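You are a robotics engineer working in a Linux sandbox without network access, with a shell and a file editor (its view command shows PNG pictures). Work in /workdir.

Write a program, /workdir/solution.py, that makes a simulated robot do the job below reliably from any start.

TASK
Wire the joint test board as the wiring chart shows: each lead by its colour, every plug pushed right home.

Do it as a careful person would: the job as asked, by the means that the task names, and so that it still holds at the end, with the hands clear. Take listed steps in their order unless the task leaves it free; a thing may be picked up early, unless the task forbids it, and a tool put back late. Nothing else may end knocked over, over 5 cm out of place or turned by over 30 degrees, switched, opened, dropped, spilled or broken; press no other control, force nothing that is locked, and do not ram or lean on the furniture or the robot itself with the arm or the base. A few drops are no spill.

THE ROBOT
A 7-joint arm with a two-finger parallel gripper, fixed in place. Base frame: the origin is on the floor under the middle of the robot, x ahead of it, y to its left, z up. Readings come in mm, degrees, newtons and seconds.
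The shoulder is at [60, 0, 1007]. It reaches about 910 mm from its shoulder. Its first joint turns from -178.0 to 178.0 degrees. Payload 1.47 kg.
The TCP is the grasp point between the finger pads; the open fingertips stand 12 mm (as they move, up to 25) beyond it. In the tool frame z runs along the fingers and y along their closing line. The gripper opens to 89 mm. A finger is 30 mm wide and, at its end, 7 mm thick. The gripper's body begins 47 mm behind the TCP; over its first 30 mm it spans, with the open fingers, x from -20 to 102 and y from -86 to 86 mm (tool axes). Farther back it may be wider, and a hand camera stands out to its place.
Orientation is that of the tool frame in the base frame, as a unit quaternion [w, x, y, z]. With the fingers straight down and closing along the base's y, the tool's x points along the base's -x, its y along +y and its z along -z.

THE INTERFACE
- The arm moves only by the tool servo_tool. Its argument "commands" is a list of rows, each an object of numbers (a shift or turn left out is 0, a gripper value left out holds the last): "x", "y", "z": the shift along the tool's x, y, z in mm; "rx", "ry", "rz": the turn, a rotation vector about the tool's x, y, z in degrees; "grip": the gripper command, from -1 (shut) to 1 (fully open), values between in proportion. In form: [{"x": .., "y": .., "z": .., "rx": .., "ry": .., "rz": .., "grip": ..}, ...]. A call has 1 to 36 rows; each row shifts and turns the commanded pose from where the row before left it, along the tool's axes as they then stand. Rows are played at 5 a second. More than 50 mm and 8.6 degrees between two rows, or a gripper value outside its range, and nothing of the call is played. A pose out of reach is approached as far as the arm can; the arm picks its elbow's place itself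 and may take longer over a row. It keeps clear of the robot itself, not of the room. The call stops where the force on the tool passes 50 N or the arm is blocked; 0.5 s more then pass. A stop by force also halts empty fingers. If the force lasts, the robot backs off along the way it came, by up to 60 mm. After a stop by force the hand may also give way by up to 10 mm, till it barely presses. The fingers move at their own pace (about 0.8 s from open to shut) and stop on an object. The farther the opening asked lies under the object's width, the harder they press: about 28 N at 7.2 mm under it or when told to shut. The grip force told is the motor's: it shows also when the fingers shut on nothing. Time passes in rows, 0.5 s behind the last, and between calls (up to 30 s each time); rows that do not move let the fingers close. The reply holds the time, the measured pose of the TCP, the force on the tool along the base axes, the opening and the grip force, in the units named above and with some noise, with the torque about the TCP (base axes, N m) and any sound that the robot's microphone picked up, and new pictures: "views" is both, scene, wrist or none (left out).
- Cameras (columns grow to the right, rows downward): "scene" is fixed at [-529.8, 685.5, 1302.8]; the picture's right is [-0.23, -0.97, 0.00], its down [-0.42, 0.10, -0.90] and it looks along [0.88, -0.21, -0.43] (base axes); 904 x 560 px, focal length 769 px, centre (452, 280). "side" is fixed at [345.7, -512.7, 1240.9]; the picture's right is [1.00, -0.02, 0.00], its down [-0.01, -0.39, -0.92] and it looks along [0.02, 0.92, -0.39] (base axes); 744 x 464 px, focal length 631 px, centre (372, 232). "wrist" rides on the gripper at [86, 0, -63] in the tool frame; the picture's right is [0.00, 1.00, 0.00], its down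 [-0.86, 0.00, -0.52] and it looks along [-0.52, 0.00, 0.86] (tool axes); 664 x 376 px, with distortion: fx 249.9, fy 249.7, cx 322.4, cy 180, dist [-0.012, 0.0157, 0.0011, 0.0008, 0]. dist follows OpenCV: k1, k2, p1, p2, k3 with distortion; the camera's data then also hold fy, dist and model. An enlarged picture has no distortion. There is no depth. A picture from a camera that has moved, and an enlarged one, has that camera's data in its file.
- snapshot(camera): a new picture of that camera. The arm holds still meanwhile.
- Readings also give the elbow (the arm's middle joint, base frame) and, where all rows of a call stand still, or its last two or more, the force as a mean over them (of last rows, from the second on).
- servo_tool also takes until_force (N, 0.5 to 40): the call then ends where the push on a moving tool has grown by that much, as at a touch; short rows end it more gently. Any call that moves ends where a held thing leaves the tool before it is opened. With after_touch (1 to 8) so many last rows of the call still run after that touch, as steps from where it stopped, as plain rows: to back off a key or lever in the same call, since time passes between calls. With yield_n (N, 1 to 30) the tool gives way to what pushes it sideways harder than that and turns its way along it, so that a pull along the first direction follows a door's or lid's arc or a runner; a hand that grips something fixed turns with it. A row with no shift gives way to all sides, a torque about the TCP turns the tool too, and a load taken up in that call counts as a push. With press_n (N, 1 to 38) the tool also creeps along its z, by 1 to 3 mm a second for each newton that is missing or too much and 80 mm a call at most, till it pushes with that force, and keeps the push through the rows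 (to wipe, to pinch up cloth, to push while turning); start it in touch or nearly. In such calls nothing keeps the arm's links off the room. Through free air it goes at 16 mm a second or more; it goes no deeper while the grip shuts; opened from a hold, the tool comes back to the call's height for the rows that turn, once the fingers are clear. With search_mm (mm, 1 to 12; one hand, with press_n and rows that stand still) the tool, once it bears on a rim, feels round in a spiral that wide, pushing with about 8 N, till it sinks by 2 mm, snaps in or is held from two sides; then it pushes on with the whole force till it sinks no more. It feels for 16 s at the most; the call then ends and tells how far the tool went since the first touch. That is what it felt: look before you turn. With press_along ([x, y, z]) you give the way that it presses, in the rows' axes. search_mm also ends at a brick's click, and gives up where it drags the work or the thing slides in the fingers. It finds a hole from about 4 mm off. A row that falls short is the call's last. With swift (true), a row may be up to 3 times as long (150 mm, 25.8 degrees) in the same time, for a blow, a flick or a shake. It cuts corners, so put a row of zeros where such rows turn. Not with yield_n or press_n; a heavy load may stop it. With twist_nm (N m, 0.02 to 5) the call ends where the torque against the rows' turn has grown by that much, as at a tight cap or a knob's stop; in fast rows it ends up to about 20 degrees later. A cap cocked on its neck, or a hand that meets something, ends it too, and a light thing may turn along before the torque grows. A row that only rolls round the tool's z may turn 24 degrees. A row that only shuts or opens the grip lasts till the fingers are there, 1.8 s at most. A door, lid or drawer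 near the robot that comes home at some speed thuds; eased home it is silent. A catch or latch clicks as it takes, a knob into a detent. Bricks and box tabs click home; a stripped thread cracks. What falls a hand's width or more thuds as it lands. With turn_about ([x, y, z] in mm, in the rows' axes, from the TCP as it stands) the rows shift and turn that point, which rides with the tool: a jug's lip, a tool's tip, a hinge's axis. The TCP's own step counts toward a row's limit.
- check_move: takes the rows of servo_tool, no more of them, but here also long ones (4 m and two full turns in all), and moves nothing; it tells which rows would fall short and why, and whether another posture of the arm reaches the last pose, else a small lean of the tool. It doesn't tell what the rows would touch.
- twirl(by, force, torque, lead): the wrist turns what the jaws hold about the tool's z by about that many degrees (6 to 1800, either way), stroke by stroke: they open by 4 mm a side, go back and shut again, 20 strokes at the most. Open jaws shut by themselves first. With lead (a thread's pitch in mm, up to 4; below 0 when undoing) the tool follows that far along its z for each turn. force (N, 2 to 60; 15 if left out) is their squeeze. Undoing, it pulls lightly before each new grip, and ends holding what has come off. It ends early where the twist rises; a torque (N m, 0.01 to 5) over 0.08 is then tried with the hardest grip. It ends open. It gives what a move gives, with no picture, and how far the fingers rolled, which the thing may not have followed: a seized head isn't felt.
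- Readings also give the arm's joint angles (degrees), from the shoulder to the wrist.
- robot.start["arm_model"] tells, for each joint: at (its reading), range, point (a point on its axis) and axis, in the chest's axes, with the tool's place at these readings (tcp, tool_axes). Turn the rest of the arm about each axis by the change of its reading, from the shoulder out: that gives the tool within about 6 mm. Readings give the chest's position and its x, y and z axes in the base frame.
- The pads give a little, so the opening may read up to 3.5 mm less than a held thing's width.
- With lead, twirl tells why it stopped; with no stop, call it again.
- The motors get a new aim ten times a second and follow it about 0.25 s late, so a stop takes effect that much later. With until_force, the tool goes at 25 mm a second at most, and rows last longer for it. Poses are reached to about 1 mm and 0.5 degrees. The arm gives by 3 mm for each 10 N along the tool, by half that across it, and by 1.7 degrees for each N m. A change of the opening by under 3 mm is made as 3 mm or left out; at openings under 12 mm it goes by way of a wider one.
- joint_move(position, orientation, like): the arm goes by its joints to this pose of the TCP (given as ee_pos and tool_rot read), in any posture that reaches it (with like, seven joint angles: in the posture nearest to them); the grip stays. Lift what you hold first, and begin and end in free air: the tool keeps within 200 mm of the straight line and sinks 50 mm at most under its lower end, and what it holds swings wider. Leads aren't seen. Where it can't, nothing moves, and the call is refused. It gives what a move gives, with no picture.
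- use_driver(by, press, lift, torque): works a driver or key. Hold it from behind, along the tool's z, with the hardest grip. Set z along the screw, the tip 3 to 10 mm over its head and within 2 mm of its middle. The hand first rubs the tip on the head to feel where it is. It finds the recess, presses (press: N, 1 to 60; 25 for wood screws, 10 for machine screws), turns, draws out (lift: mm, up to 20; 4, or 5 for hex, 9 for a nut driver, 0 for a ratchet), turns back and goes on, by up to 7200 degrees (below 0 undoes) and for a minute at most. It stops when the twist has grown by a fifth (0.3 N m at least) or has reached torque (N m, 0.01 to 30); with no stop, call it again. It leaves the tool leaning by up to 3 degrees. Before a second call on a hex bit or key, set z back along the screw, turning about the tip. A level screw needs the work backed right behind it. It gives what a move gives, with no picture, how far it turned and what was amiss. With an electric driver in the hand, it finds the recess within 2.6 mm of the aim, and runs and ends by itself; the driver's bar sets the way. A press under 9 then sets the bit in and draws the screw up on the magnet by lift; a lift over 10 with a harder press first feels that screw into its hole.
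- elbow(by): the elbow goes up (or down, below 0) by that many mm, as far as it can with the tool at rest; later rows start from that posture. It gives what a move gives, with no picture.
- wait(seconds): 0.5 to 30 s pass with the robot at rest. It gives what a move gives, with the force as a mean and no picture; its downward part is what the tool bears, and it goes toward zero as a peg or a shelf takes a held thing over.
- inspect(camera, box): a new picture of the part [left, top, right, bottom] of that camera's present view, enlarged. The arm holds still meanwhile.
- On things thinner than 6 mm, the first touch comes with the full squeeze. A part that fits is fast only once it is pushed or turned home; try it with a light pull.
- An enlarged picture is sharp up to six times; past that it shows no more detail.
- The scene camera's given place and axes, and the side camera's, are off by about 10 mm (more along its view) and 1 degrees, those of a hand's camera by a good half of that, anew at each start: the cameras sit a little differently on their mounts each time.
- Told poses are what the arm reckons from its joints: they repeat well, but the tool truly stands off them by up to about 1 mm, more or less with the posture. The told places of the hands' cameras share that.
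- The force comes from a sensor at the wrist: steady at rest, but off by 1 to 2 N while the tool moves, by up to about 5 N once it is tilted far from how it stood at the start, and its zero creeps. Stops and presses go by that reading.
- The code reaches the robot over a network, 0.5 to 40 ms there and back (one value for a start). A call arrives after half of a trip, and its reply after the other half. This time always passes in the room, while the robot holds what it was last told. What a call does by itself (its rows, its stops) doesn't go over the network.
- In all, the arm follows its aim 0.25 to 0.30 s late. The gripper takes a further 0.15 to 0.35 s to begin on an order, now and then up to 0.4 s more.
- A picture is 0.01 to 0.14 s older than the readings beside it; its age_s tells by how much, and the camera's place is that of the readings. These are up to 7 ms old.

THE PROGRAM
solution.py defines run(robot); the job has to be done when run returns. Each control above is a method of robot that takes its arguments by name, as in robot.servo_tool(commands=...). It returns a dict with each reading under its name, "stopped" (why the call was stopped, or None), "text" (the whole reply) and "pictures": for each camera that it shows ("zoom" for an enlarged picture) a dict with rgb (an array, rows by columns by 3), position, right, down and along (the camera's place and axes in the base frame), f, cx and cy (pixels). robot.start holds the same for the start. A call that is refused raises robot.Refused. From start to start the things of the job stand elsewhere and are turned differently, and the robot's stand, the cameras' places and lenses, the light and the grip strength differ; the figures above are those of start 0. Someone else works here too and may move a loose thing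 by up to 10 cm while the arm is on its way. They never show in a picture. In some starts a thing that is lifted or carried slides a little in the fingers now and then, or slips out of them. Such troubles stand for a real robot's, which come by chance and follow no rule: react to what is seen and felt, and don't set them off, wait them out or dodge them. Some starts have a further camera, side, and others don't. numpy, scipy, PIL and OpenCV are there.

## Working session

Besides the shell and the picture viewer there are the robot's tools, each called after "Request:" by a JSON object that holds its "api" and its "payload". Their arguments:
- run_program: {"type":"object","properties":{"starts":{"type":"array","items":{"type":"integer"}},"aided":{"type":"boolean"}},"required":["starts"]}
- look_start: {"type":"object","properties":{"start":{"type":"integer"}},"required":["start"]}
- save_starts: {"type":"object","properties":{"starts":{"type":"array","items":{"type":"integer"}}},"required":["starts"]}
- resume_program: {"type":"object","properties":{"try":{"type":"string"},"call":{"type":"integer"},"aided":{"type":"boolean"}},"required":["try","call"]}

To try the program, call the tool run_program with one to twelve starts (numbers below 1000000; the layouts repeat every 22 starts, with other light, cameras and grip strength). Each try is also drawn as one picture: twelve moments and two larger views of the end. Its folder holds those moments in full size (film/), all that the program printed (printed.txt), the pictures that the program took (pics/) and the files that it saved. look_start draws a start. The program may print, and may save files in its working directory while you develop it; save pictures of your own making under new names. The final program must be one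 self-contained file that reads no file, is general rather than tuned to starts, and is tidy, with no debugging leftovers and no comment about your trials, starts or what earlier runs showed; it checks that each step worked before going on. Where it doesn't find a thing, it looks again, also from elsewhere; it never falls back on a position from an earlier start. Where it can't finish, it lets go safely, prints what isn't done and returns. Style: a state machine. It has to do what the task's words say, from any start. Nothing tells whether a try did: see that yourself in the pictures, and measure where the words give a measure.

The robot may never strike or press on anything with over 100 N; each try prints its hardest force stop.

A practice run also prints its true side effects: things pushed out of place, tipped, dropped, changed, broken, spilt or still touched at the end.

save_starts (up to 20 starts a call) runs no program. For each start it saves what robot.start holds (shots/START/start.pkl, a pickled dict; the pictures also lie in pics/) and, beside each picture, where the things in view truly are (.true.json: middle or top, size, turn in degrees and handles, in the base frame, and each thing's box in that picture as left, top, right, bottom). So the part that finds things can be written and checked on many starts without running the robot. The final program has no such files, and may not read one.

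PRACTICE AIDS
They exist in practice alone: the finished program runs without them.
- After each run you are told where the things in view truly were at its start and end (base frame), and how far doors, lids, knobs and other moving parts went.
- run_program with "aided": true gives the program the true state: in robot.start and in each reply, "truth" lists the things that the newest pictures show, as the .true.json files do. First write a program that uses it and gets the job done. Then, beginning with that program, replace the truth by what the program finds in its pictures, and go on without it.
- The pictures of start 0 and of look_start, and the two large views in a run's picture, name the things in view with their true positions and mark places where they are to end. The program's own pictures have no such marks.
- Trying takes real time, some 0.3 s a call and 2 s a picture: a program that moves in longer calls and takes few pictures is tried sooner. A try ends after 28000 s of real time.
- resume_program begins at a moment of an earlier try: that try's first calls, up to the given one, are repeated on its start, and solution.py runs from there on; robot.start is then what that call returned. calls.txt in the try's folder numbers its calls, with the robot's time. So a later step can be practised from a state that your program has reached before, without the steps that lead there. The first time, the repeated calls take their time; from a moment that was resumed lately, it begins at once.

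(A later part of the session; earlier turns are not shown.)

```bash
cd /workdir && cat src/c_plugs.py
```

```text
# --------------------------------------------------------------------------------- the plugs

PLUG_HUES = {"red": (-25, 13), "yellow": (36, 64), "blue": (205, 245)}
Fit = namedtuple("Fit", "score pose scores")  # scores: for each view, the share of the outline that meets an edge


def sideways(plug):
    """The same plug, with its frame rolled by a quarter turn."""
    return plug._replace(width=plug.height, height=plug.width, pin_width=plug.pin_height, pin_height=plug.pin_width)


class PlugView:
    """A view, with a measure for each pixel of how much it looks like one kind of plug."""

    def __init__(self, view, plug, board, held=False):
        self.view, self.plug, self.held = view, plug, held
        rgb = cv2.GaussianBlur(view.rgb, (0, 0), 0.8) + 1
        hue, saturation, value = cv2.split(cv2.cvtColor(rgb, cv2.COLOR_RGB2HSV))
        if plug.colour in PLUG_HUES:
            low, high = PLUG_HUES[plug.colour]
            like = ramp(np.abs(wrap(hue - (low + high) / 2)) - (high - low) / 2, 3, -3) * ramp(saturation, 0.36, 0.52)
            layers = np.sqrt(rgb)
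        else:  # grey is bluer than the table, shadows included, and less blue than the mat
            tint = cv2.GaussianBlur(np.log(rgb[..., 2] / rgb[..., 0]), (0, 0), 0.8).clip(-0.1, 0.25)
            like = ramp(value, 145, 125) * ramp(value, 20, 35) * ramp(saturation, 0.4, 0.3)
            if not held:
                cool = ramp(tint, -0.025, 0.02) * ramp(tint, 0.16, 0.12)
                cool[view.cover([block_corners(board, BLOCKS[0], 0)])] *= 0.6
                cool[view.cover([block_corners(board, block) for block in BLOCKS if block.colour in MODULE_COLOURS])] = 1
                like *= cool
            layers = np.dstack([np.sqrt(rgb.sum(2)), (4 if held else 12) * tint])
        for block in BLOCKS:
            if block.colour == plug.colour and not held:  # before a module of its colour, a plug is the brighter
                top, whole = (view.cover([block_corners(board, block, bottom)]) for bottom in (None, BLOCKS[0].top))
                if top.any():
                    like[whole] *= ramp(value[whole] / np.median(value[top]), 1.0, 1.15)
        self.like = like
        self.layers = np.dstack([like, layers])

        radius, circle = 2.6, turn(X, np.arange(0, 360, 30)) @ Y
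        half = np.array([BODY_LENGTH, plug.width, plug.height]) / 2 - radius
        body = MIDDLE + corners((-1, 1) * 3)[:, None] * half + radius * unit(filling((-1, 1) * 3, 1))
        rim = RELIEF_END * X + 2.8 * circle
        self.solids = (body.reshape(-1, 3), np.r_[BODY_LENGTH * X + 4.4 * circle, rim], rim,
                       np.r_[RELIEF_END * X + 2.4 * circle, (RELIEF_END + 15) * X + 4 * circle],
                       corners((-1, 0, -0.5, 0.5, -0.5, 0.5)) * (plug.pin - 1.7, plug.pin_width, plug.pin_height))

    def thickness(self, place):
        """High where the likeness forms a blob of a plug's size."""
        like, scale = self.like * self.view.clear, self.view.scale(place)
        return cv2.GaussianBlur(like, (0, 0), 4 * scale) - cv2.GaussianBlur(like, (0, 0), 12 * scale)

    def rough_match(self, middles, axes):
        """For each middle and each axis, how well a plug there fills the likeness."""
        inside = [(along, side, 0) for along in range(-10, 11, 5) for side in (-4.5, 0, 4.5)]
        inside += [(along, 0, 0) for along in range(16, 32, 3)]
        outside = [(along, side, 0) for along in (-10, 0, 10) for side in (-12.5, 12.5)]
        outside += [(along, side, 4) for along in (22, 30) for side in (-7, 7)] + [(-13, -4, -10), (-13, 4, -10)]
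        ray = unit(middles[0] - self.view.pose.place)
        across = unit(np.cross(axes, ray))
        frames = np.stack([axes, across, np.cross(ray, across)], 1)
        within, without = (self.view.sample(self.like, middles[:, None, None] + np.array(pattern) @ frames).mean(-1)
                           for pattern in (inside, outside))
        return within - without

    def roughness(self, pose):
        """How much the light changes from mm to mm along the body: little on a plug, much on lettering."""
        across = unit(np.cross(X, pose.inner(self.view.pose.place)))
        lines = np.outer(np.arange(4, BODY_LENGTH - 3), X) + np.multiply.outer([[-3], [0], [3]], across)
        return np.median(np.abs(np.diff(np.log(self.view.sample(self.view.rgb, pose.outer(lines)).sum(-1) + 10))))

    def overlap(self, one, other):
        apart = np.subtract(*self.view.project([one.outer(MIDDLE), other.outer(MIDDLE)]))
        return np.linalg.norm(apart) < 13 * self.view.scale(one.place)

    def outline(self, pose):
        """Points of the plug's outline and their outward normals, in the plug's frame."""
        camera = pose.inner(self.view.pose.place)
        hulls = []
        for solid in self.solids:
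            pixels = self.view.project(pose.outer(solid)).astype(np.float32)
            ring = solid[cv2.convexHull(pixels, returnPoints=False)[:, 0]]
            ring = np.r_[ring, ring[:1]]
            hulls.append((ring, unit(np.cross(ring[1:] - camera, ring[:-1] - camera))))
        body, relief, rim, cable, pin = hulls
        shown = [(body, [relief, cable] + [pin] * (self.plug.keyed and self.held)),
                 (relief, [cable] if camera[0] > 50 else [cable, body])]
        shown += [(pin, [body])] * self.plug.keyed + [(rim, [cable])] * self.held
        parts = []
        for (ring, normals), covers in shown:
            run = np.r_[0, np.linalg.norm(np.diff(ring, axis=0), axis=1).cumsum()]
            stations = np.arange(0.4, run[-1], 0.8)
            points = np.transpose([np.interp(stations, run, values) for values in ring.T])
            free = np.all([((points - camera) @ cover.T).max(1) > 0 for _, cover in covers], 0)
            if self.held:  # the pads mirror the plug's flanks
                free &= (np.abs(points[:, 1]) < self.plug.width / 2 - 0.6) | (points[:, 0] > BODY_LENGTH - 4)
            parts.append(np.c_[points, normals[np.searchsorted(run, stations) - 1]][free])
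        return np.hsplit(np.concatenate(parts), 2)

    def edges(self, pose, points, normals, reach):
        """For each outline point: how far off its edge is, how clear that edge is, and whether it is in sight."""
        steps = np.linspace(-reach, reach, 21)
        gap = max(1.2 / self.view.scale(pose.place), reach / 8)
        offsets = np.add.outer([-gap, gap, -gap - 0.7, gap + 0.7], steps)
        near, far, inner, outer = self.view.sample(
            self.layers, pose.outer(points[:, None] + offsets[:, None, :, None] * normals[:, None]),
            cv2.BORDER_REPLICATE)
        change = np.linalg.norm((far - near)[..., 1:], axis=-1)
        fitting = (0.15 + 0.85 * inner[..., 0]) * (1 - 0.55 * outer[..., 0])
        if self.held:
            fitting = np.where(points[:, :1] > BODY_LENGTH - 0.1, 1, 1 - 0.7 * outer[..., 0] * (points[:, :1] < 4))
        strength = change / (change + 1.2) * np.where(points[:, :1] < -0.5, 0.8, fitting)
        weights = strength ** 4 * np.exp(-2 * (steps / reach) ** 2)
        total = weights.sum(1) + 1e-12
        in_sight = self.view.sample(self.view.clear, pose.outer(points)[None])[0] + self.held > 0.9
        return weights @ steps / total, (weights * strength).sum(1) / total, in_sight


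def fit_plug(views, guess, slack=(5, 5, 5, 30, 20, 20), reach=4):
    """Draws the plug's outline onto its edges in the views.

    slack tells how far the guess may be off, along and about the plug's axes.
    """
    pose, centred = guess, Pose(np.eye(3), MIDDLE)
    shifts = np.zeros((len(views), 3))  # each view may be off by a little of its own
    prior = 1 / np.r_[slack, [0.6] * shifts.size] ** 2
    for reach in np.geomspace(reach, 0.9, 14):
        rows, misses, weights, scores = [], [], [], []
        for view, shift, slot in zip(views, shifts, np.eye(len(views)) * (len(views) > 1)):
            shown = pose.shifted(pose.axes @ shift)
            points, normals = view.outline(shown)
            miss, strength, in_sight = view.edges(shown, points, normals, reach)
            rows.append(np.c_[normals, np.radians(np.cross(points - MIDDLE, normals)), np.kron(slot, normals)])
            misses.append(miss)
            weights.append(in_sight * ramp(strength, 0.05, 0.5) / (4 * miss ** 2 + 0.44 * reach ** 2))
            met = ramp(strength, 0.05, 0.45) * ramp(np.abs(miss), 0.7, 0.2)
            scores.append(met @ in_sight / max(in_sight.sum(), 0.7 * len(met)))
        rows, misses, weights = map(np.concatenate, (rows, misses, weights))
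        moved = (guess @ centred).inverse() @ pose @ centred
        so_far = np.r_[moved.place, Rotation.from_matrix(moved.axes).as_rotvec(degrees=True), shifts.ravel()]
        step = np.linalg.solve(rows.T * weights @ rows + np.diag(prior), rows.T * weights @ misses - prior * so_far)
        pose = pose @ centred @ small_pose(step[:6]) @ centred.inverse()
        shifts += step[6:].reshape(-1, 3)
    return Fit(np.mean(scores), pose, scores)


def best_fit(fits):
    return max(fits, key=lambda fit: fit.score)


def fit_any_roll(views, guess):
    return best_fit(fit_plug(views, guess.turned(X, roll)) for roll in range(0, 180 if views[0].plug.keyed else 90, 30))


def fit_nearby(view, guess):
    """Fits a plug that may have been nudged since the guess was made."""
    shifts = [np.zeros(3)] + [distance * heading(azimuth) for distance in (5, 11) for azimuth in range(0, 360, 60)]
    return best_fit(fit_plug([view], guess.shifted(shift), (3, 3, 3, 15, 10, 15)) for shift in shifts)


def looks_home(views, seat, board):
    """Whether the views show a plug right down in its socket."""
    views, home = [PlugView(view, seat.plug._replace(keyed=False), board) for view in views], board @ seat.pose
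    if not views:
        return False
    fit = best_fit(fit_plug(views, home.shifted(rise * UP), (3, 1.5, 1.5, 10, 3, 3), 3) for rise in (0, 5))
    return fit.score > 0.45 and fit.pose.place[2] < home.place[2] + 2.5


def fit_held(view, guess):
    """Fits a plug between the fingers, where it may have slid and turned about their closing line."""
    side, middle = guess.axes[:, 1], guess.outer(MIDDLE)
    across = unit(np.cross(side, middle - view.view.pose.place))
    seeds = [guess.turned(Y, angle, MIDDLE).shifted(shift * across + offset * side)
             for angle in range(-21, 15, 7) for shift in np.linspace(-7.5, 7.5, 7) for offset in (-1.2, 1.2)]
    fits = [fit_plug([view], seed, (1.5, 2, 1.5, 1, 8, 1), 2.5) for seed in seeds]
    return max(fits, key=lambda fit: fit.score - fit.pose.angle_to(guess) / 180
               - np.linalg.norm(fit.pose.outer(MIDDLE) - middle) / 100)


def find_plugs(views, table, place, span):
    """Fits of the plugs that the views show within span mm round the place, the clearest first."""
    plug = views[0].plug

    def afloat(middles, axes):
        """How unlikely it is that a plug lies there, by its height over what would bear it."""
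        along = np.array([-plug.pin, 2, BODY_LENGTH - 2]) - MIDDLE[0]
        points = middles[..., None, :] + along[:, None] * axes[..., None, :]
        depths = np.hypot(axes[..., :1], axes[..., 1:2]) * [plug.pin_height, plug.height, plug.height] / 2
        lowest = (points[..., 2] - depths - table.top - table.at(table.ground, points)).min(-1)
        return 0.3 * ramp(lowest, -3, -12) + 0.15 * ramp(lowest, 3, 25)

    steps = np.arange(-span / 2, span / 2, 3)
    space = grid(place[0] + steps, place[1] + steps, table.top + np.arange(5, 100, 3))
    blobs = np.min([view.view.sample(view.thickness(place), space) for view in views], 0)
    blobs *= space[..., 2] > table.top + table.at(table.ground, space[:, :, :1]) + 2
    peaks = (blobs == ndimage.maximum_filter(blobs, 5)) & (blobs > 0.22)
    frames = np.array([attitude(azimuth, lean) for lean in range(-15, 90, 15)
                       for azimuth in np.arange(0, 360, 12 / math.cos(math.radians(lean)))])
    axes = frames[:, :, 0]
    guesses = []
    for peak in space[peaks][np.argsort(-blobs[peaks])[:14]]:
        middles = peak + filling((-4, 4) * 3, 4)
        match = np.mean([view.rough_match(middles, axes) for view in views], 0) - afloat(middles[:, None], axes)
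        for _ in range(3):
            middle, frame = np.unravel_index(match.argmax(), match.shape)
            guesses.append((match.max(), Pose(frames[frame], middles[middle] - frames[frame] @ MIDDLE)))
            match[:, axes @ axes[frame] > 0.85] = 0
    guesses.sort(key=lambda guess: -guess[0])
    fits = [fit_plug(views, guess, reach=5) for match, guess in guesses[:14] if match > 0.4]
    fits = [fit._replace(score=fit.score - afloat(fit.pose.outer(MIDDLE), fit.pose.axes[:, 0])) for fit in fits]
    found = []
    for fit in sorted(fits, key=lambda fit: -fit.score):
        if fit.score > 0.45 and not any(view.overlap(fit.pose, other.pose) for view in views for other in found):
            found.append(fit_any_roll(views, fit.pose))
    return [fit for fit in found if fit.score > 0.56 and np.mean([view.roughness(fit.pose) for view in views]) < 0.033]
```

```bash
cd /workdir && sed -n 1,300p src/d_job.py
```

```text
# ----------------------------------------------------------------------------------- the job

LEAN = 28  # the fingers' best lean over a plug's cable: the hand then clears the board's other plugs
ARCHES = 205  # how high the wired cables stand over the table
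GIVE = 4  # how far the wrist tilts under the push that a plug takes
TAIL_DROP, TAIL_REACH = 325, 60  # how far below and ahead of the fingers a lifted lead's other plug hangs

Grasp = namedtuple("Grasp", "cost plug frame tool")  # the kind of plug as it is gripped, its pose and the tool's
Seat = namedtuple("Seat", "plug pose")  # the kind of plug as it was gripped, and its pose in the board's frame


def grasp_of(plug, lean, depth):
    """The tool in a plug's frame. The fingers end just behind its front face, depth mm past its underside."""
    c, s = math.cos(math.radians(lean)), math.sin(math.radians(lean))
    return Pose(turn(Y, -lean), [3 + FINGER_HALF_WIDTH * c + FINGER_TIP * s, 0,
                                 plug.height / 2 - 0.7 + depth - FINGER_TIP * c - FINGER_HALF_WIDTH * s])


class Job:
    """The state machine: each state is a method that returns the next one."""

    def __init__(self, robot):
        self.robot = robot
        self.arm = Arm(robot)
        self.board = self.table = None
        self.seated = {}  # socket: Seat
        self.tries = Counter()
        self.colour = self.socket = None  # the lead at work, and the socket that it goes to next
        self.expected = None  # where its loose plug should lie
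        self.spots = []  # resting places that have been tried for that plug
        self.misses = []  # grasps of it that came to nothing
        self.views, self.others = [], []  # the views of the plug found, and the poses of those beside it
        self.grasp = None
        self.plug = self.held = None  # the kind of plug in the fingers, and its pose in the tool's frame
        self.target = None  # its pose when it is home
        self.presses = 0  # how often it has failed to go home

    def run(self):
        state = self.survey
        try:
            while state:
                state = state()
        except self.robot.Refused as refusal:
            print(f"The robot refused an order: {refusal}")
            self.let_go()
            self.finish()

    # Helpers

    @property
    def anchor(self):
        """The socket that already holds the lead's other plug, if any."""
        return next((name for name in self.seated if WIRING[name] == self.colour), None)

    @property
    def ahead(self):
        """The level direction in which the fingers point at the socket."""
        return unit(self.over(0).axes[:, 2] * (1, 1, 0))

    @property
    def under_hand(self):
        return np.r_[self.arm.pose.place[:2], self.table.top]

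    def holding(self):
        return abs(self.arm.width - self.plug.width) < 2.5

    def mark_obstacles(self, loose=()):
        self.table.set_plugs([self.board @ seat.pose for seat in self.seated.values()] + list(loose))

    def travel(self, goal, then=None, height=ARCHES):
        top = self.table.top if self.table else self.arm.kinematics.shoulder[2] - SHOULDER_OVER_TABLE
        return self.arm.travel(goal, top + height, then)

    def viewpoint(self, target, axes, height, back=0, side=0):
        """The tool's pose that puts the camera that far over, behind and beside the target."""
        across = axes[:, 1]
        camera = target + height * UP + side * across - back * np.cross(UP, across)
        return Pose(axes, camera - axes @ self.arm.mount.place)

    def look_down(self, target, height, sides, span=None):
        """Views of the target from places side by side above it."""
        bearing, options = self.arm.kinematics.bearing(target), []
        for swing, tilt in itertools.product((0, 25, -25, 55, -55), (20, 8, 34, 48)):
            back = height * math.tan(math.radians(tilt - 20))
            poses = [self.viewpoint(target, attitude(bearing + swing, tilt), height, back, side) for side in sides]
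            options.append((self.arm.strain(*poses) + abs(tilt - 20) / 4 + abs(swing) / 10, poses))
            if options[-1][0] < 8:
                break
        poses = sorted(min(options, key=lambda option: option[0])[1],
                       key=lambda pose: np.linalg.norm(pose.place - self.arm.pose.place))
        views = [self.arm.look(target, span) for pose in poses if self.travel(pose)]
        for view in views if self.table else ():
            self.table.update(view)
        return views

    def let_go(self):
        """Eases any push, opens the fingers and draws them out from under the cable."""
        arm, self.held = self.arm, None
        if arm.reading["wrist_force"][2] > 14:
            arm.press_down(5)
        arm.grip(OPENING)
        ends = [arm.pose.backed(distance).shifted(distance / 5 * UP) for distance in (100, 80, 60, 45)]
        arm.move(next(filter(arm.suits, ends), ends[-1]), step=16)

    def feel_height(self, board):
        """The table's height, by a light touch on the board; None if that is not felt where it should be."""
        arm = self.arm
        touch = board @ Pose(attitude(90, 0), BARE_SPOT + FINGER_TIP * UP)
        if not self.travel(touch.shifted(12 * UP), height=0):
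            return None
        arm.move(touch.shifted(-9 * UP), step=1.2, until_force=5)
        stopped, rise = arm.reading["stopped"], arm.pose.place[2] + 1.6 - touch.place[2]  # the arm gives a little
        arm.move(touch.shifted(50 * UP), step=15)
        return board.place[2] + rise if stopped and abs(rise) < 7 else None

    def plan_insertion(self, plug, held, tail=None):
        """The best way round for a plug, held so, to stand in its socket: (cost, the plug's pose) or None.

        The hand is to stay off the tail, the place of the lead's other plug.
        """
        swings = range(-75, 76, 15) if not plug.keyed else (0,) if plug == PLUGS[plug.colour] else (-90, 90)
        socket, options = np.array(SOCKETS[self.socket]), []
        for swing in swings:
            target = self.board @ Pose(attitude(90 + swing, 90), socket)
            tool = target @ held.inverse()
            heights = self.table.height_over(tool.outer(HAND))
            room = heights[HAND[:, 2] < 0].min()
            cost = 0.08 * abs(swing) + max(15 - room, 0)
            if not (self.anchor or plug.keyed):  # twisted to the left, the cable topples over and drags its end along
                cost += 0.2 * max(swing, 0)
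            if tail is not None:
                apart = wrap(swing - 90 - azimuth_of(self.board.inner(tail) - socket))
                cost += 0.3 * max(55 - abs(apart), 0)
            if heights[HAND[:, 2] >= 0].min() > 0 and room > -3:
                options.append((cost, target, tool))
        best = None
        for cost, target, tool in sorted(options, key=lambda option: option[0]):
            if best and cost > best[0]:
                break
            strain = self.arm.strain(tool, tool.shifted(60 * UP))
            if strain < MOST_STRAIN and not (best and cost + strain > best[0]):
                best = cost + strain, target
        return best

    def plan_grasp(self, pose, like=None, rolls=(0, -10, 10, -20, 20, -30, 30)):
        """The best Grasp of a plug that is free, within reach and lets it be plugged in, or None."""
        options, whole = [], PLUGS[self.colour]
        body = corners((0, BODY_LENGTH, -whole.width / 2, whole.width / 2, -whole.height / 2, whole.height / 2))
        underside = pose.outer(np.r_[body, [-whole.pin * X]])[:, 2].min()  # it may lie on something unseen
        for face, roll in itertools.product(range(0, 360, 90), rolls):
            frame = pose.turned(X, face + roll)
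            plug = sideways(whole) if face % 180 else whole
            if frame.axes[2, 2] > 0.3:
                continue
            for lean, depth in itertools.product((LEAN, 24, 20, 16, 11, 5, 34), (6, 4.5, 3, 1.5, 0, -1.5, -3)):
                tool = frame @ grasp_of(plug, lean, depth)
                cost = (roll ** 2 / 28 + 20 * abs(frame.axes[2, 1]) + 0.8 * abs(lean - LEAN) + 0.7 * (6 - depth)
                        + 4 * max(-depth, 0) + 8 * (plug != whole) + (tool.angle_to(like) / 4 if like else 0)
                        + sum(12 for miss in self.misses if miss.tool.angle_to(tool) < 7))
                options.append((cost, plug, lean, depth, frame, tool))
        best, reached, insertions = None, set(), {}
        for cost, plug, lean, depth, frame, tool in sorted(options, key=lambda option: option[0]):
            if best and cost > best.cost - 3:
                break
            if ((id(frame), lean) in reached or self.table.clearance(tool) < 0
                    or tool.outer(HAND)[:, 2].min() < underside - 1.5):
                continue
            reached.add((id(frame), lean))
            strain = self.arm.strain(tool, tool.backed(50))
            if strain < MOST_STRAIN and (plug, lean) not in insertions:
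                insertions[plug, lean] = self.plan_insertion(plug, grasp_of(plug, lean, 1.5).inverse())
            if strain < MOST_STRAIN and insertions[plug, lean]:
                cost += (strain + insertions[plug, lean][0]) / 3
                if not (best and cost > best.cost):
                    best = Grasp(cost, plug, frame, tool)
        return best

    def resting_place(self):
        """A place for the lead's other plug: bare, off the board, within reach and out of the hand's way."""
        table, cramp, span = self.table, self.table.cramp(), self.plug.span
        socket = self.board.outer(np.multiply(SOCKETS[self.socket], (1, 1, 0)))
        plan = self.plan_insertion(self.plug, self.held)
        hand = wrap(plan[1].azimuth + 180 - table.yaw) if plan else -90
        options = []
        for bearing in range(-68, 33, 4):
            way = heading(table.yaw + bearing)
            pick = Pose(attitude(table.yaw + bearing + 180, 12), socket + (span - 40) * way + 30 * UP)
            cost = (0.15 * abs(bearing + self.plug.drift) + 0.4 * max(55 - abs(bearing - hand), 0)
                    + min(self.arm.strain(pick), 60) / 2)
            for farther in (0, 15, 30, 45):
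                spot = socket + (span + farther) * way
                tried = sum(max(30 - np.linalg.norm(spot - other), 0) for other in self.spots)
                room = table.at(cramp, spot) + 0.5 * table.at(cramp, spot - 25 * way)
                options.append((cost + room + 0.4 * farther + 0.5 * tried, spot))
        return min(options, key=lambda option: option[0])[1]

    def is_loose(self, fit):
        """Whether a plug that was seen may be the lead's loose one."""
        place = self.board.inner(fit.pose.outer(MIDDLE))
        misses = sum(np.linalg.norm(miss.frame.place - fit.pose.place) < 10 for miss in self.misses)
        return (misses < (3 if fit.score > 0.72 else 1)
                and all(np.linalg.norm((place - SOCKETS[name]) * (1, 1, 0.3)) > 20 for name in self.seated)
                and not (self.anchor and np.linalg.norm(place - SOCKETS[self.anchor]) > 370))

    def look_closer(self):
        """Plans the grasp anew with a view from here. Tells whether the plug is still there to be taken."""
        plug, frame = PLUGS[self.colour], self.grasp.frame
        guess = frame if self.grasp.plug == plug else frame.turned(X, 90)
        view = PlugView(self.arm.look(guess.outer(MIDDLE), 120), plug, self.board)
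        fit = fit_any_roll(self.views + [view], guess)
        shifted = fit_nearby(view, fit.pose)
        if shifted.score > max(fit.scores[-1] + 0.15, 0.65):
            self.views, fit = [], shifted
        self.views.append(view)
        grasp = fit.scores[-1] > 0.45 and self.plan_grasp(fit.pose, self.grasp.tool)
        self.grasp = grasp or self.grasp
        return bool(grasp)

    def sight_socket(self):
        """Sets the target right by the socket plates that show near it."""
        view, shifts = self.arm.look(self.target.place), []
        for name, pixel in find_plates(view, self.board, SOCKETS.keys() - self.seated.keys(), 5).items():
            socket = self.board.outer(SOCKETS[name])
            if np.linalg.norm(socket - self.target.place) < 130:
                shifts.append(view.on_level(pixel, socket[2]) - socket)
        if shifts:
            self.target = self.target.shifted(np.median(shifts, 0))

    def over(self, height):
        """The tool's pose that holds the plug's tip so high over its socket, leaning against the wrist's give."""
        plug = self.target.turned(Y, -GIVE / 2, -self.plug.pin * X)
        return plug.shifted((self.plug.pin + height) * UP) @ self.held.inverse()

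    def press_home(self):
        """Feels for the hole and pushes; if the plug jams halfway, rights it under a harder push."""
        arm = self.arm
        if arm.press_down(23, search_mm=4):
            return True
        if not self.holding() or arm.pose.place[2] > self.over(-3).place[2]:
            return False
        lean = Rotation.from_matrix((self.over(0).inverse() @ arm.pose).axes).as_rotvec(degrees=True)[1]
        return arm.press_down(30, -lean - GIVE / 4, turn_about=self.held.place.tolist())

    def take_seated(self, name):
        """Takes hold of the plug in that socket. Tells whether there is one; None if it can't be reached."""
        seat = self.seated.pop(name)
        self.mark_obstacles()
        self.seated[name], self.colour, self.socket, self.misses = seat, seat.plug.colour, name, []
        pose = (self.board @ seat.pose).turned(X, 0 if seat.plug == PLUGS[self.colour] else 90)
        grasp = self.plan_grasp(pose, rolls=[0])
        self.arm.grip(OPENING)
        if not (grasp and self.travel(grasp.tool.backed(50), grasp.tool)):
            return None
        if not self.arm.move(grasp.tool, step=6, until_force=10):
            self.let_go()
            return None
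        self.arm.grip(0)
        self.plug, self.held = grasp.plug, grasp.tool.inverse() @ grasp.frame
        return self.holding()

    # States

    def survey(self):
        """Finds the board and measures it, and with it the wrist camera's mounting."""
        self.tries["survey"] += 1
        if self.tries["survey"] > 4:
            return self.finish
        arm, shoulder = self.arm, self.arm.kinematics.shoulder
        guess = spot_board(View(self.robot.snapshot(camera="scene")["pictures"]["scene"]), shoulder)
        places = [pose.place for pose in (guess, self.board) if pose]
        places += [shoulder + 540 * heading(bearing) - SHOULDER_OVER_TABLE * UP for bearing in (60, 10, 110, -40)]
        arm.grip(0)
        for place in places:
            views = self.look_down(place, 400, [0], 750)
            board = views and spot_board(views[0], shoulder)
            if board:
                break
        else:
            return self.survey
        middle = board.outer([0, 0, 45])
        bearing = arm.kinematics.bearing(middle)
        for swing, tilt, back, side in ((-35, 15, -20, -60), (-10, 45, 150, -50), (15, 38, 90, 110), (40, 22, 10, 40)):
            if self.travel(arm.eased(self.viewpoint(middle, attitude(bearing + swing, tilt), 290, back, side))):
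                views.append(arm.look(middle, 420))
        free = [name for name in SOCKETS if name not in self.seated]
        known_error = arm.mount_error if self.board else None
        for reach in (13, 5, 2):
            sightings = [(view, find_plates(view, board, free, reach)) for view in views[1:]]
            if sum(len(plates) for _, plates in sightings) < 5:
                return self.choose if self.board else self.survey
            board, error, misfit = fit_board(board, sightings, known_error)
        if misfit > 0.7:
            return self.survey
        height = self.table.top if self.table else self.feel_height(board)
        if height is not None:
            board = board.shifted((height - board.place[2]) * UP)
            board, error, _ = fit_board(board, sightings, known_error, height_slack=0.1)
        arm.mount_error, arm.gain, self.board, self.table = error, views[0].gain, board, Table(board)
```

```bash
cd /workdir && sed -n 300,530p src/d_job.py; cat src/dev_exp.py; cat src/dev_log.py
```

```text
        arm.mount_error, arm.gain, self.board, self.table = error, views[0].gain, board, Table(board)
        views[0].pose = views[0].told @ error
        self.table.update(views[0])
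        return self.map_table

    def map_table(self):
        """Looks beside the board for the mat that the leads lie on."""
        for local in ((280, -60, 0), (-300, -60, 0)):
            self.look_down(self.board.outer(local), 400, [0])
            if self.table.mat_middle() is not None:
                break
        return self.choose

    def choose(self):
        """Takes up the next socket that lacks its plug."""
        self.tries["survey"] = self.presses = 0
        for name, colour in WIRING.items():
            if name not in self.seated and self.tries[colour] < 18:
                if colour != self.colour:
                    self.expected, self.spots, self.misses = None, [], []
                self.colour, self.socket = colour, name
                self.tries[colour] += 1
                return self.find
        return self.check

    def find(self):
        """Looks for a loose plug of the lead, first where it should be and then farther afield."""
        if self.anchor and len(self.misses) >= 3:
            return self.unplug
        places = [] if self.expected is None else [(self.expected, 460)]
        if self.anchor:
            socket = np.array(SOCKETS[self.anchor]) * (1, 1, 0)
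            shifts = (170, 90, 0), (90, -90, 0), (-110, -90, 0), (-50, 90, 0)
            places += [(self.board.outer(socket + shift), 540) for shift in shifts]
        else:
            mat = self.table.mat_middle()
            places += [] if mat is None else [(mat - 40 * self.board.axes[:, 1], 520)]
            places += [(self.board.outer(local), 540)
                       for local in ((220, -110, 0), (0, -90, 0), (480, -60, 0), (260, 90, 0), (0, 90, 0))]
        for place, span in places:
            plug = PLUGS[self.colour]
            self.views = [PlugView(view, plug, self.board) for view in self.look_down(place, 320, (-110, 110), span)]
            fits = find_plugs(self.views, self.table, place, span) if len(self.views) == 2 else []
            fits, options = [fit for fit in fits if self.is_loose(fit)], []
            for fit in fits:
                others = [other.pose for other in fits if other is not fit and other.score > 0.7]
                self.mark_obstacles(others)
                grasp = self.plan_grasp(fit.pose)
                if grasp:
                    beside = [plug.first * (other.place - fit.pose.place) @ self.board.axes[:, 0] for other in others]
                    wrong_end = any(0 < distance < 80 for distance in beside)
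                    options.append((grasp.cost + 150 * max(0.8 - fit.score, 0) + 18 * wrong_end, grasp, others))
            if options:
                _, self.grasp, self.others = min(options, key=lambda option: option[0])
                self.expected = self.grasp.frame.place
                return self.pick
            if self.anchor and any(fit.score > 0.75 for fit in fits):
                break
        if self.anchor:
            return self.unplug
        self.tries[self.colour] += 3
        self.expected, self.misses = None, []
        return self.choose

    def pick(self):
        """Comes close, makes sure of how the plug lies now and takes it."""
        arm = self.arm
        self.mark_obstacles(self.others)
        arm.grip(OPENING)
        ready = self.travel(self.grasp.tool.backed(50), self.grasp.tool) and self.look_closer()
        for _ in range(3):
            before = self.grasp.tool
            if ready and before.angle_to(arm.pose) > 15:
                ready = arm.move(arm.pose.shifted(20 * UP)) and self.travel(before.backed(50), before, 30)
            ready = ready and arm.move(before.backed(18), step=12) and self.look_closer()
            if not ready or np.linalg.norm(before.place - self.grasp.tool.place) < 7:
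                break
        else:
            ready = False
        if ready and arm.move(self.grasp.tool.backed(14), self.grasp.tool, step=5, until_force=10):
            arm.grip(0)
            self.plug, frame = self.grasp.plug, self.grasp.frame
            if abs(arm.width - self.plug.height) < abs(arm.width - self.plug.width):
                self.plug = sideways(self.plug)
            if abs(arm.width - self.plug.width) < 1:
                self.held = arm.pose.inverse() @ frame
                self.held.place[1] = 0
                return self.carry if self.anchor else self.lay_tail
        self.misses.append(self.grasp)
        self.let_go()
        return self.choose

    def lay_tail(self):
        """Lifts the lead by its first plug till the other one hangs free, and lays that down near the socket."""
        arm, table, start, span = self.arm, self.table, self.arm.pose, self.plug.span
        spot = self.resting_place()
        self.spots.append(spot)
        offset = (spot - self.board.outer(SOCKETS[self.socket])) * (1, 1, 0)
        inward = -unit(offset)
        # Held as it will be plugged in, the cable stays untwisted; but a flat plug is to tip onto its broad side.
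        plan = not self.plug.keyed and self.plan_insertion(self.plug, self.held, spot)
        bearing = arm.kinematics.bearing(spot)
        azimuth = bearing + np.clip(wrap((plan[1].azimuth if plan else azimuth_of(-inward)) - bearing), -125, 125)
        below = spot - TAIL_REACH * heading(azimuth)
        above, *arc = (arm.eased(Pose(attitude(azimuth, tilt), below + way * inward + height * UP))
                       for tilt, way, height in ((0, 0, TAIL_DROP + 55), (0, 0, TAIL_DROP),
                                                 (7, 0.7 * span - 60, 0.7 * span + 150), (15, span - 45, 190)))
        high = Pose(attitude(start.azimuth, 0), np.r_[start.place[:2], table.top + TAIL_DROP + 55])
        stages = [([start.shifted(30 * UP), arm.eased(high.shifted(30 * self.board.axes[:, 1]))],
                   dict(step=5, until_force=15)),
                  ([above], dict(step=26, ease=12)), (arc, dict(step=12, ease=8))]
        for poses, options in stages:
            arm.move(*poses, **options)
            if not self.holding():
                return self.dropped
            if arm.reading["stopped"]:
                return self.put_back
        self.expected, self.misses = spot - offset + turn(UP, self.plug.drift) @ offset, []
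        return self.carry

    def carry(self):
        """Turns the plug upright and brings it to its socket; a second plug from the hand's side, off its cable."""
        arm = self.arm
        if self.anchor:
            arm.move(arm.pose.shifted(35 * UP), step=10)
        self.mark_obstacles()
        tail = None if self.anchor else self.expected
        plan = self.holding() and self.plan_insertion(self.plug, self.held, tail)
        there = False
        if plan:
            self.target = plan[1]
            stops = [self.over(50).shifted(-back * self.ahead) for back in ((60, 30, 0) if self.anchor else (0,))]
            stop = next((stop for stop in stops if arm.strain(stop) < MOST_STRAIN), stops[-1])
            there = self.travel(stop, self.over(0), 105)
        if not self.holding():
            return self.dropped
        if not there:
            return self.put_back
        self.sight_socket()
        return self.insert

    def insert(self):
        """Sees how the plug sits in the fingers, sets it upright over the socket and presses it home."""
        arm, aside = self.arm, 26 * self.plug.keyed * self.board.axes[:, 0]  # a flat pin shows best over a plain top
        arm.move(self.over(20).shifted(aside), step=5, until_force=10)
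        guess = arm.pose @ self.held
        fit = fit_held(PlugView(arm.look(guess.outer(MIDDLE), 76), self.plug, self.board, held=True), guess)
        if fit.score > 0.5:
            self.held = arm.pose.inverse() @ fit.pose
        way = [self.over(12), self.over(3)]
        if self.presses:  # a cable may lie on the socket: the pin sweeps it away
            sweep = turn(UP, (0, 0, 90, -90)[self.presses]) @ self.ahead
            way = [self.over(height).shifted(shift * sweep) for height, shift in ((14, -15), (2, -15), (2, 12), (2, 0))]
        fits = self.holding() and self.table.clearance(self.over(-self.plug.pin)) > -4
        if fits and arm.move(*way, step=4, until_force=10) and self.press_home():
            self.seated[self.socket] = Seat(self.plug, self.board.inverse() @ self.target)
            self.misses = []
            self.let_go()
            return self.choose
        arm.move(arm.pose.shifted(35 * UP), step=3)
        self.presses += 1
        if not self.holding():
            return self.dropped
        return self.carry if fits and self.presses < 4 else self.put_back

    def put_back(self):
        """Takes the plug back to where it was picked up and lays it down, to begin anew."""
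        arm, place = self.arm, self.grasp.tool
        self.travel(place.shifted(60 * UP), place, 105)
        height = self.table.height_over(arm.pose.outer(HAND)).min()
        arm.move(arm.pose.shifted(-max(height - 1, 0) * UP), step=4, until_force=4)
        self.expected = self.under_hand
        self.misses.append(self.grasp)
        self.let_go()
        return self.survey

    def dropped(self):
        """The plug has slipped out of the fingers: it is to be looked for under them."""
        self.expected, self.misses = self.under_hand, []
        self.let_go()
        return self.choose

    def unplug(self):
        """The lead's loose plug can't be had where it lies: draws the other one again, to lay it down anew."""
        arm, name = self.arm, self.anchor
        taken = self.take_seated(name)
        if taken is None:
            return self.choose
        drawn = arm.pose.shifted(30 * UP)
        if taken and not (arm.move(drawn, step=1.2) or arm.move(drawn, step=1.2)):
            self.let_go()
            return self.choose
        del self.seated[name]
        if not self.holding():
            return self.dropped
        self.travel(arm.eased(Pose(attitude(arm.pose.azimuth, 10), arm.pose.place + 50 * UP)), height=105)
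        return self.lay_tail

    def check(self):
        """Looks at the finished board, and presses again each plug that isn't seen to be home."""
        self.tries["check"] += 1
        if self.tries["check"] > 3 or not self.seated:
            return self.finish
        views = self.look_down(self.board.outer([0, 0, 60]), 290, (-130, 130), 480)
        for name, seat in list(self.seated.items()):
            if self.tries[name] or looks_home(views, seat, self.board):
                continue
            self.tries[name] += 1
            taken = self.take_seated(name)
            if taken:
                self.arm.press_down(23)
            if taken is not None:
                self.let_go()
            if taken is False:
                del self.seated[name]
                self.colour, self.tries[name] = None, 0
            return self.choose
        return self.finish

    def finish(self):
        """Takes the hand clear and tells what isn't done."""
        if self.table:
            self.travel(self.arm.eased(Pose(self.arm.pose.axes, self.under_hand + (ARCHES + 120) * UP)))
        for name, colour in WIRING.items():
            if name not in self.seated:
                print(f"Not done: no {colour} plug is home in {name}.")


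def run(robot):
    Job(robot).run()

# ---- DEV experiment: lays of one lead
VARS = [(-18, 220, None), (0, 205, 90), (-28, 225, None), (8, 200, 90), (-8, 220, 45), (-15, 215, 90), (-8, 200, None), (-8, 240, 90)]
VI = [0]
WIRING = {"JOINT ENCODER": "grey", "DRIVE ENCODER": "grey"}
def _rp(self):
    b, sp, phi = VARS[VI[0]]; self.plug = self.plug._replace(span=sp); self.phi = phi
    return self.board.outer(np.multiply(SOCKETS[self.socket], (1, 1, 0))) + sp * heading(self.table.yaw + b)
Job.resting_place = _rp
_pick = Job.pick
def pick(self):
    if not self.anchor: return _pick(self)
    return self.unplug
Job.pick = pick
_unplug = Job.unplug
def unplug(self):
    log('RESULT', VARS[VI[0]], _tl()); VI[0] += 1
    return _unplug(self) if VI[0] < len(VARS) else None
Job.unplug = unplug


# ---- DEV logging
import pickle, time, builtins, traceback
_F = open('dbg.txt', 'a')
def log(*a): builtins.print(*a, file=_F, flush=True)
_P = open('views.pkl', 'ab')
np.set_printoptions(precision=1, suppress=True, linewidth=200)
JOB = None
def _extra(r): return [l[:110] for l in r['text'].split('\n') if l.split(':')[0] not in ('time_s','ee_pos','tool_rot','wrist_force','wrist_torque','width','grip_force','joint angles','elbow','chest position','chest axes',"joints allow a turn about the tool's z of",'mean force')]
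def _truth(colour=None):
    return [t for t in JOB.arm.reading.get('truth', []) if t['name'].endswith(' plug') and (colour is None or t['name'] == colour + ' plug')]
def _b(p): return (JOB.board.inner(p) if JOB.board else np.array(p)).round().astype(int).tolist()
def _tl(): return [(_b(t['centre']), t.get('yaw'), t.get('tilt')) for t in _truth(JOB.colour)] if JOB.colour else ''
NCALL = [0]
class _Robot:
    def __init__(s, r): s._r = r; s.start = r.start; s.Refused = r.Refused
    def __getattr__(s, name):
        f = getattr(s._r, name)
        def g(**k):
            NCALL[0] += 1
            try: d = f(**k)
            except s.Refused as e:
                log('    #%d REFUSED' % NCALL[0], name, str(e)[:200], np.round(k.get('like', []))); raise
            if name in ('inspect', 'snapshot', 'wait'): return d
            JOB.arm.reading = d
            tag = {'joint_move': 'leg', 'servo_tool': 'press' if 'press_n' in k else 'grip' if list(k.get('commands', [{}])[0]) == ['grip'] else 'move'}.get(name, name)
            J = np.round(d['joint angles']).astype(int); p = JOB.arm.pose
            off = ' OFF%d' % np.abs(J - k['like']).max() if 'like' in k and np.abs(J - k['like']).max() > 25 else ''
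            log('    #%d' % NCALL[0], tag + off, d['time_s'], _b(d['ee_pos']), 'az%.0f t%.0f' % (wrap(p.azimuth - (JOB.table.yaw if JOB.table else 0)), np.degrees(np.arcsin(p.axes[2, 0]))), 'J', J.tolist(), 'F%.0f' % np.linalg.norm(d['wrist_force']), 'w', d['width'], _extra(d) or '', _tl())
            return d
        return g
_look = Arm.look
NPIC = [0]
def look(self, target=None, span=None):
    v = _look(self, target, span)
    raw = np.clip(np.rint(v.rgb / v.gain), 0, 255).astype(np.uint8)
    pz = lambda p: None if p is None else (p.axes, p.place)
    pickle.dump(dict(n=NPIC[0], state=JOB.state_name, colour=JOB.colour, socket=JOB.socket, png=cv2.imencode('.png', raw)[1], told=pz(v.told), f=v.focal, centre=v.centre, gain=v.gain,
        err=pz(self.mount_error), tool=pz(self.pose), width=self.width, truth=_truth(), target=target, span=span, board=pz(JOB.board), held=pz(JOB.held), plug=pz(JOB.grasp and JOB.grasp.frame), kind=JOB.plug and tuple(JOB.plug),
        seated={k: (tuple(p.plug), pz(p.pose)) for k, p in JOB.seated.items()}, time=self.reading['time_s']), _P); _P.flush()
    log('    look', NPIC[0], span); NPIC[0] += 1
    return v
Arm.look = look
def _pl(p):
    q = JOB.board.inverse() @ p
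    return '%s az%.0f lean%.0f roll%.0f' % (_b(p.outer([11, 0, 0])), azimuth_of(q.axes[:, 0]), np.degrees(np.arcsin(np.clip(q.axes[2, 0], -1, 1))), np.degrees(np.arctan2(q.axes[2, 1], -q.axes[2, 2])))
def _th(h): return np.degrees(np.arcsin(-h.axes[2, 0]))
def _spy(name, show, owner=None):
    f = getattr(owner, name) if owner else globals()[name]
    def g(*a, **k):
        r = f(*a, **k); log('   >', name, show(r, *a)); return r
    setattr(owner, name, g) if owner else globals().__setitem__(name, g)
_spy('find_plugs', lambda r, *a: ['%.2f %s' % (f.score, _pl(f.pose)) for f in r])
_spy('fit_nearby', lambda r, v, g: 'alone %.2f %s | joint %s' % (r.score, _pl(r.pose), _pl(g)))
_spy('fit_held', lambda r, v, g: '%.2f theta %.0f from %.0f' % (r.score, _th(JOB.arm.pose.inverse() @ r.pose), _th(JOB.arm.pose.inverse() @ g)) + ' tip moved %s' % (JOB.arm.pose.inner(r.pose.outer([-12, 0, 0])) - JOB.arm.pose.inner(g.outer([-12, 0, 0]))))
_spy('looks_home', lambda r, v, s, b: '%s %s' % (s.plug.colour, r))
_spy('plan_grasp', lambda r, *a: r and 'cost %.0f w%d %s theta %.0f depth %.1f' % (r.cost, r.plug.width, _pl(r.frame), _th(r.tool.inverse() @ r.frame), (r.frame.inner(r.tool.outer([15, 0, 25]))[2] - r.plug.height / 2 + .7)), Job)
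_spy('look_closer', lambda r, j: '%s views %d' % (r, len(j.views)), Job)
_spy('sight_socket', lambda r, j: 'shift %s swing %.0f' % (j.board.inner(j.target.place) - SOCKETS[j.socket], wrap(j.target.azimuth - j.table.yaw - 90)), Job)
_move = Arm.move
def move(self, *p, **k):
    r = _move(self, *p, **k)
    if k.get('ease') == 12 and SWING and 'truth' in self.reading:
        for _ in range(5):
            self.wait(0.7); log('    swing', self.reading['time_s'], _tl())
    return r
Arm.move = move
SWING, LIMIT = False, 1500
_spy('feel_height', lambda r, j, b: '%s seen %.1f' % (r, b.place[2]), Job)
_spy('resting_place', lambda r, *a: _b(r), Job)
def run(robot):
    global JOB
    self = JOB = Job(_Robot(robot))
    state = self.survey; trace = []
    if 'RESUME' in globals(): state = RESUME(self)
    while state and self.arm.reading['time_s'] < LIMIT:
        self.state_name = state.__name__
        t = time.process_time()
        log('##', state.__name__, self.colour, self.socket, self.arm.reading['time_s'])
        try: nxt = state()
        except Exception:
            log(traceback.format_exc()); builtins.print('CRASH', traceback.format_exc()[-160:]); return
        if time.process_time() - t > 5: log('  cpu %.1f' % (time.process_time() - t))
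        if state.__name__ == 'survey' and self.board: log('board', self.board.place, round(self.table.yaw, 2), 'err', self.arm.mount_error.place, Rotation.from_matrix(self.arm.mount_error.axes).as_rotvec(degrees=True))
        if state.__name__ == 'map_table': cv2.imwrite('map.png', (np.dstack([self.table.bare, self.table.mat, self.table.blocks > 0]) * 255).astype(np.uint8).transpose(1, 0, 2)[::-1])
        if state.__name__ in ('put_back', 'set_down', 'dropped', 'unplug', 'survey') or state.__name__ in ('pick', 'check') and nxt.__name__ == 'choose': trace.append('%s:%s@%.0f' % (state.__name__, self.colour, self.arm.reading['time_s']))
        state = nxt
        if 'RESUME' in globals() and STOP(self, state): break
    builtins.print('t', self.arm.reading['time_s'], *trace)
```

```bash
cd /workdir && grep -n "self.phi\|VARS" solution.py | head; ls runs | tail -12; ls tmp | head -100
```

```text
1195:        if self.phi is not None: azimuth = table.yaw + self.phi
1415:VARS = [(-18, 220, None), (0, 205, 90), (-28, 225, None), (8, 200, 90), (-8, 220, 45), (-15, 215, 90), (-8, 200, None), (-8, 240, 90)]
1419:    b, sp, phi = VARS[VI[0]]; self.plug = self.plug._replace(span=sp); self.phi = phi
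1429:    log('RESULT', VARS[VI[0]], _tl()); VI[0] += 1
1430:    return _unplug(self) if VI[0] < len(VARS) else None
020_start38
020_start41
020_start42
020_start47
021_start33
021_start39
021_start44
021_start51
021_start56
021_start60
021_start62
021_start64
ba0.py
boards.pkl
cal.pkl
dbg.txt
dv.py
ed.py
f1.txt
f2.txt
f_0.txt
f_12.txt
f_15.txt
f_18.txt
f_2.txt
f_20.txt
f_21.txt
f_4.txt
f_9.txt
fake.py
lay.py
lay2.py
m1.png
m2.png
mont.py
pr.py
resume.json
s1.txt
s2.sh
sh.sh
show.py
sm.py
smoke.py
src_014
src_015
src_017
src_020
t10.py
t11.py
t12.py
t13.py
t14.py
t15.py
t16.py
t17.py
t18.py
t19.py
t2.py
t20.py
t21.py
t22.py
t23.py
t24.py
t25.py
t26.py
t27.py
t28.py
t29.py
t3.py
t30.py
t31.py
t32.py
t33.py
t34.py
t35.py
t36.py
t37.py
t38.py
t4.py
t5.py
t6.py
t7.py
t8.py
t9.py
t_board.py
tl.py
views.pkl
vw.py
```

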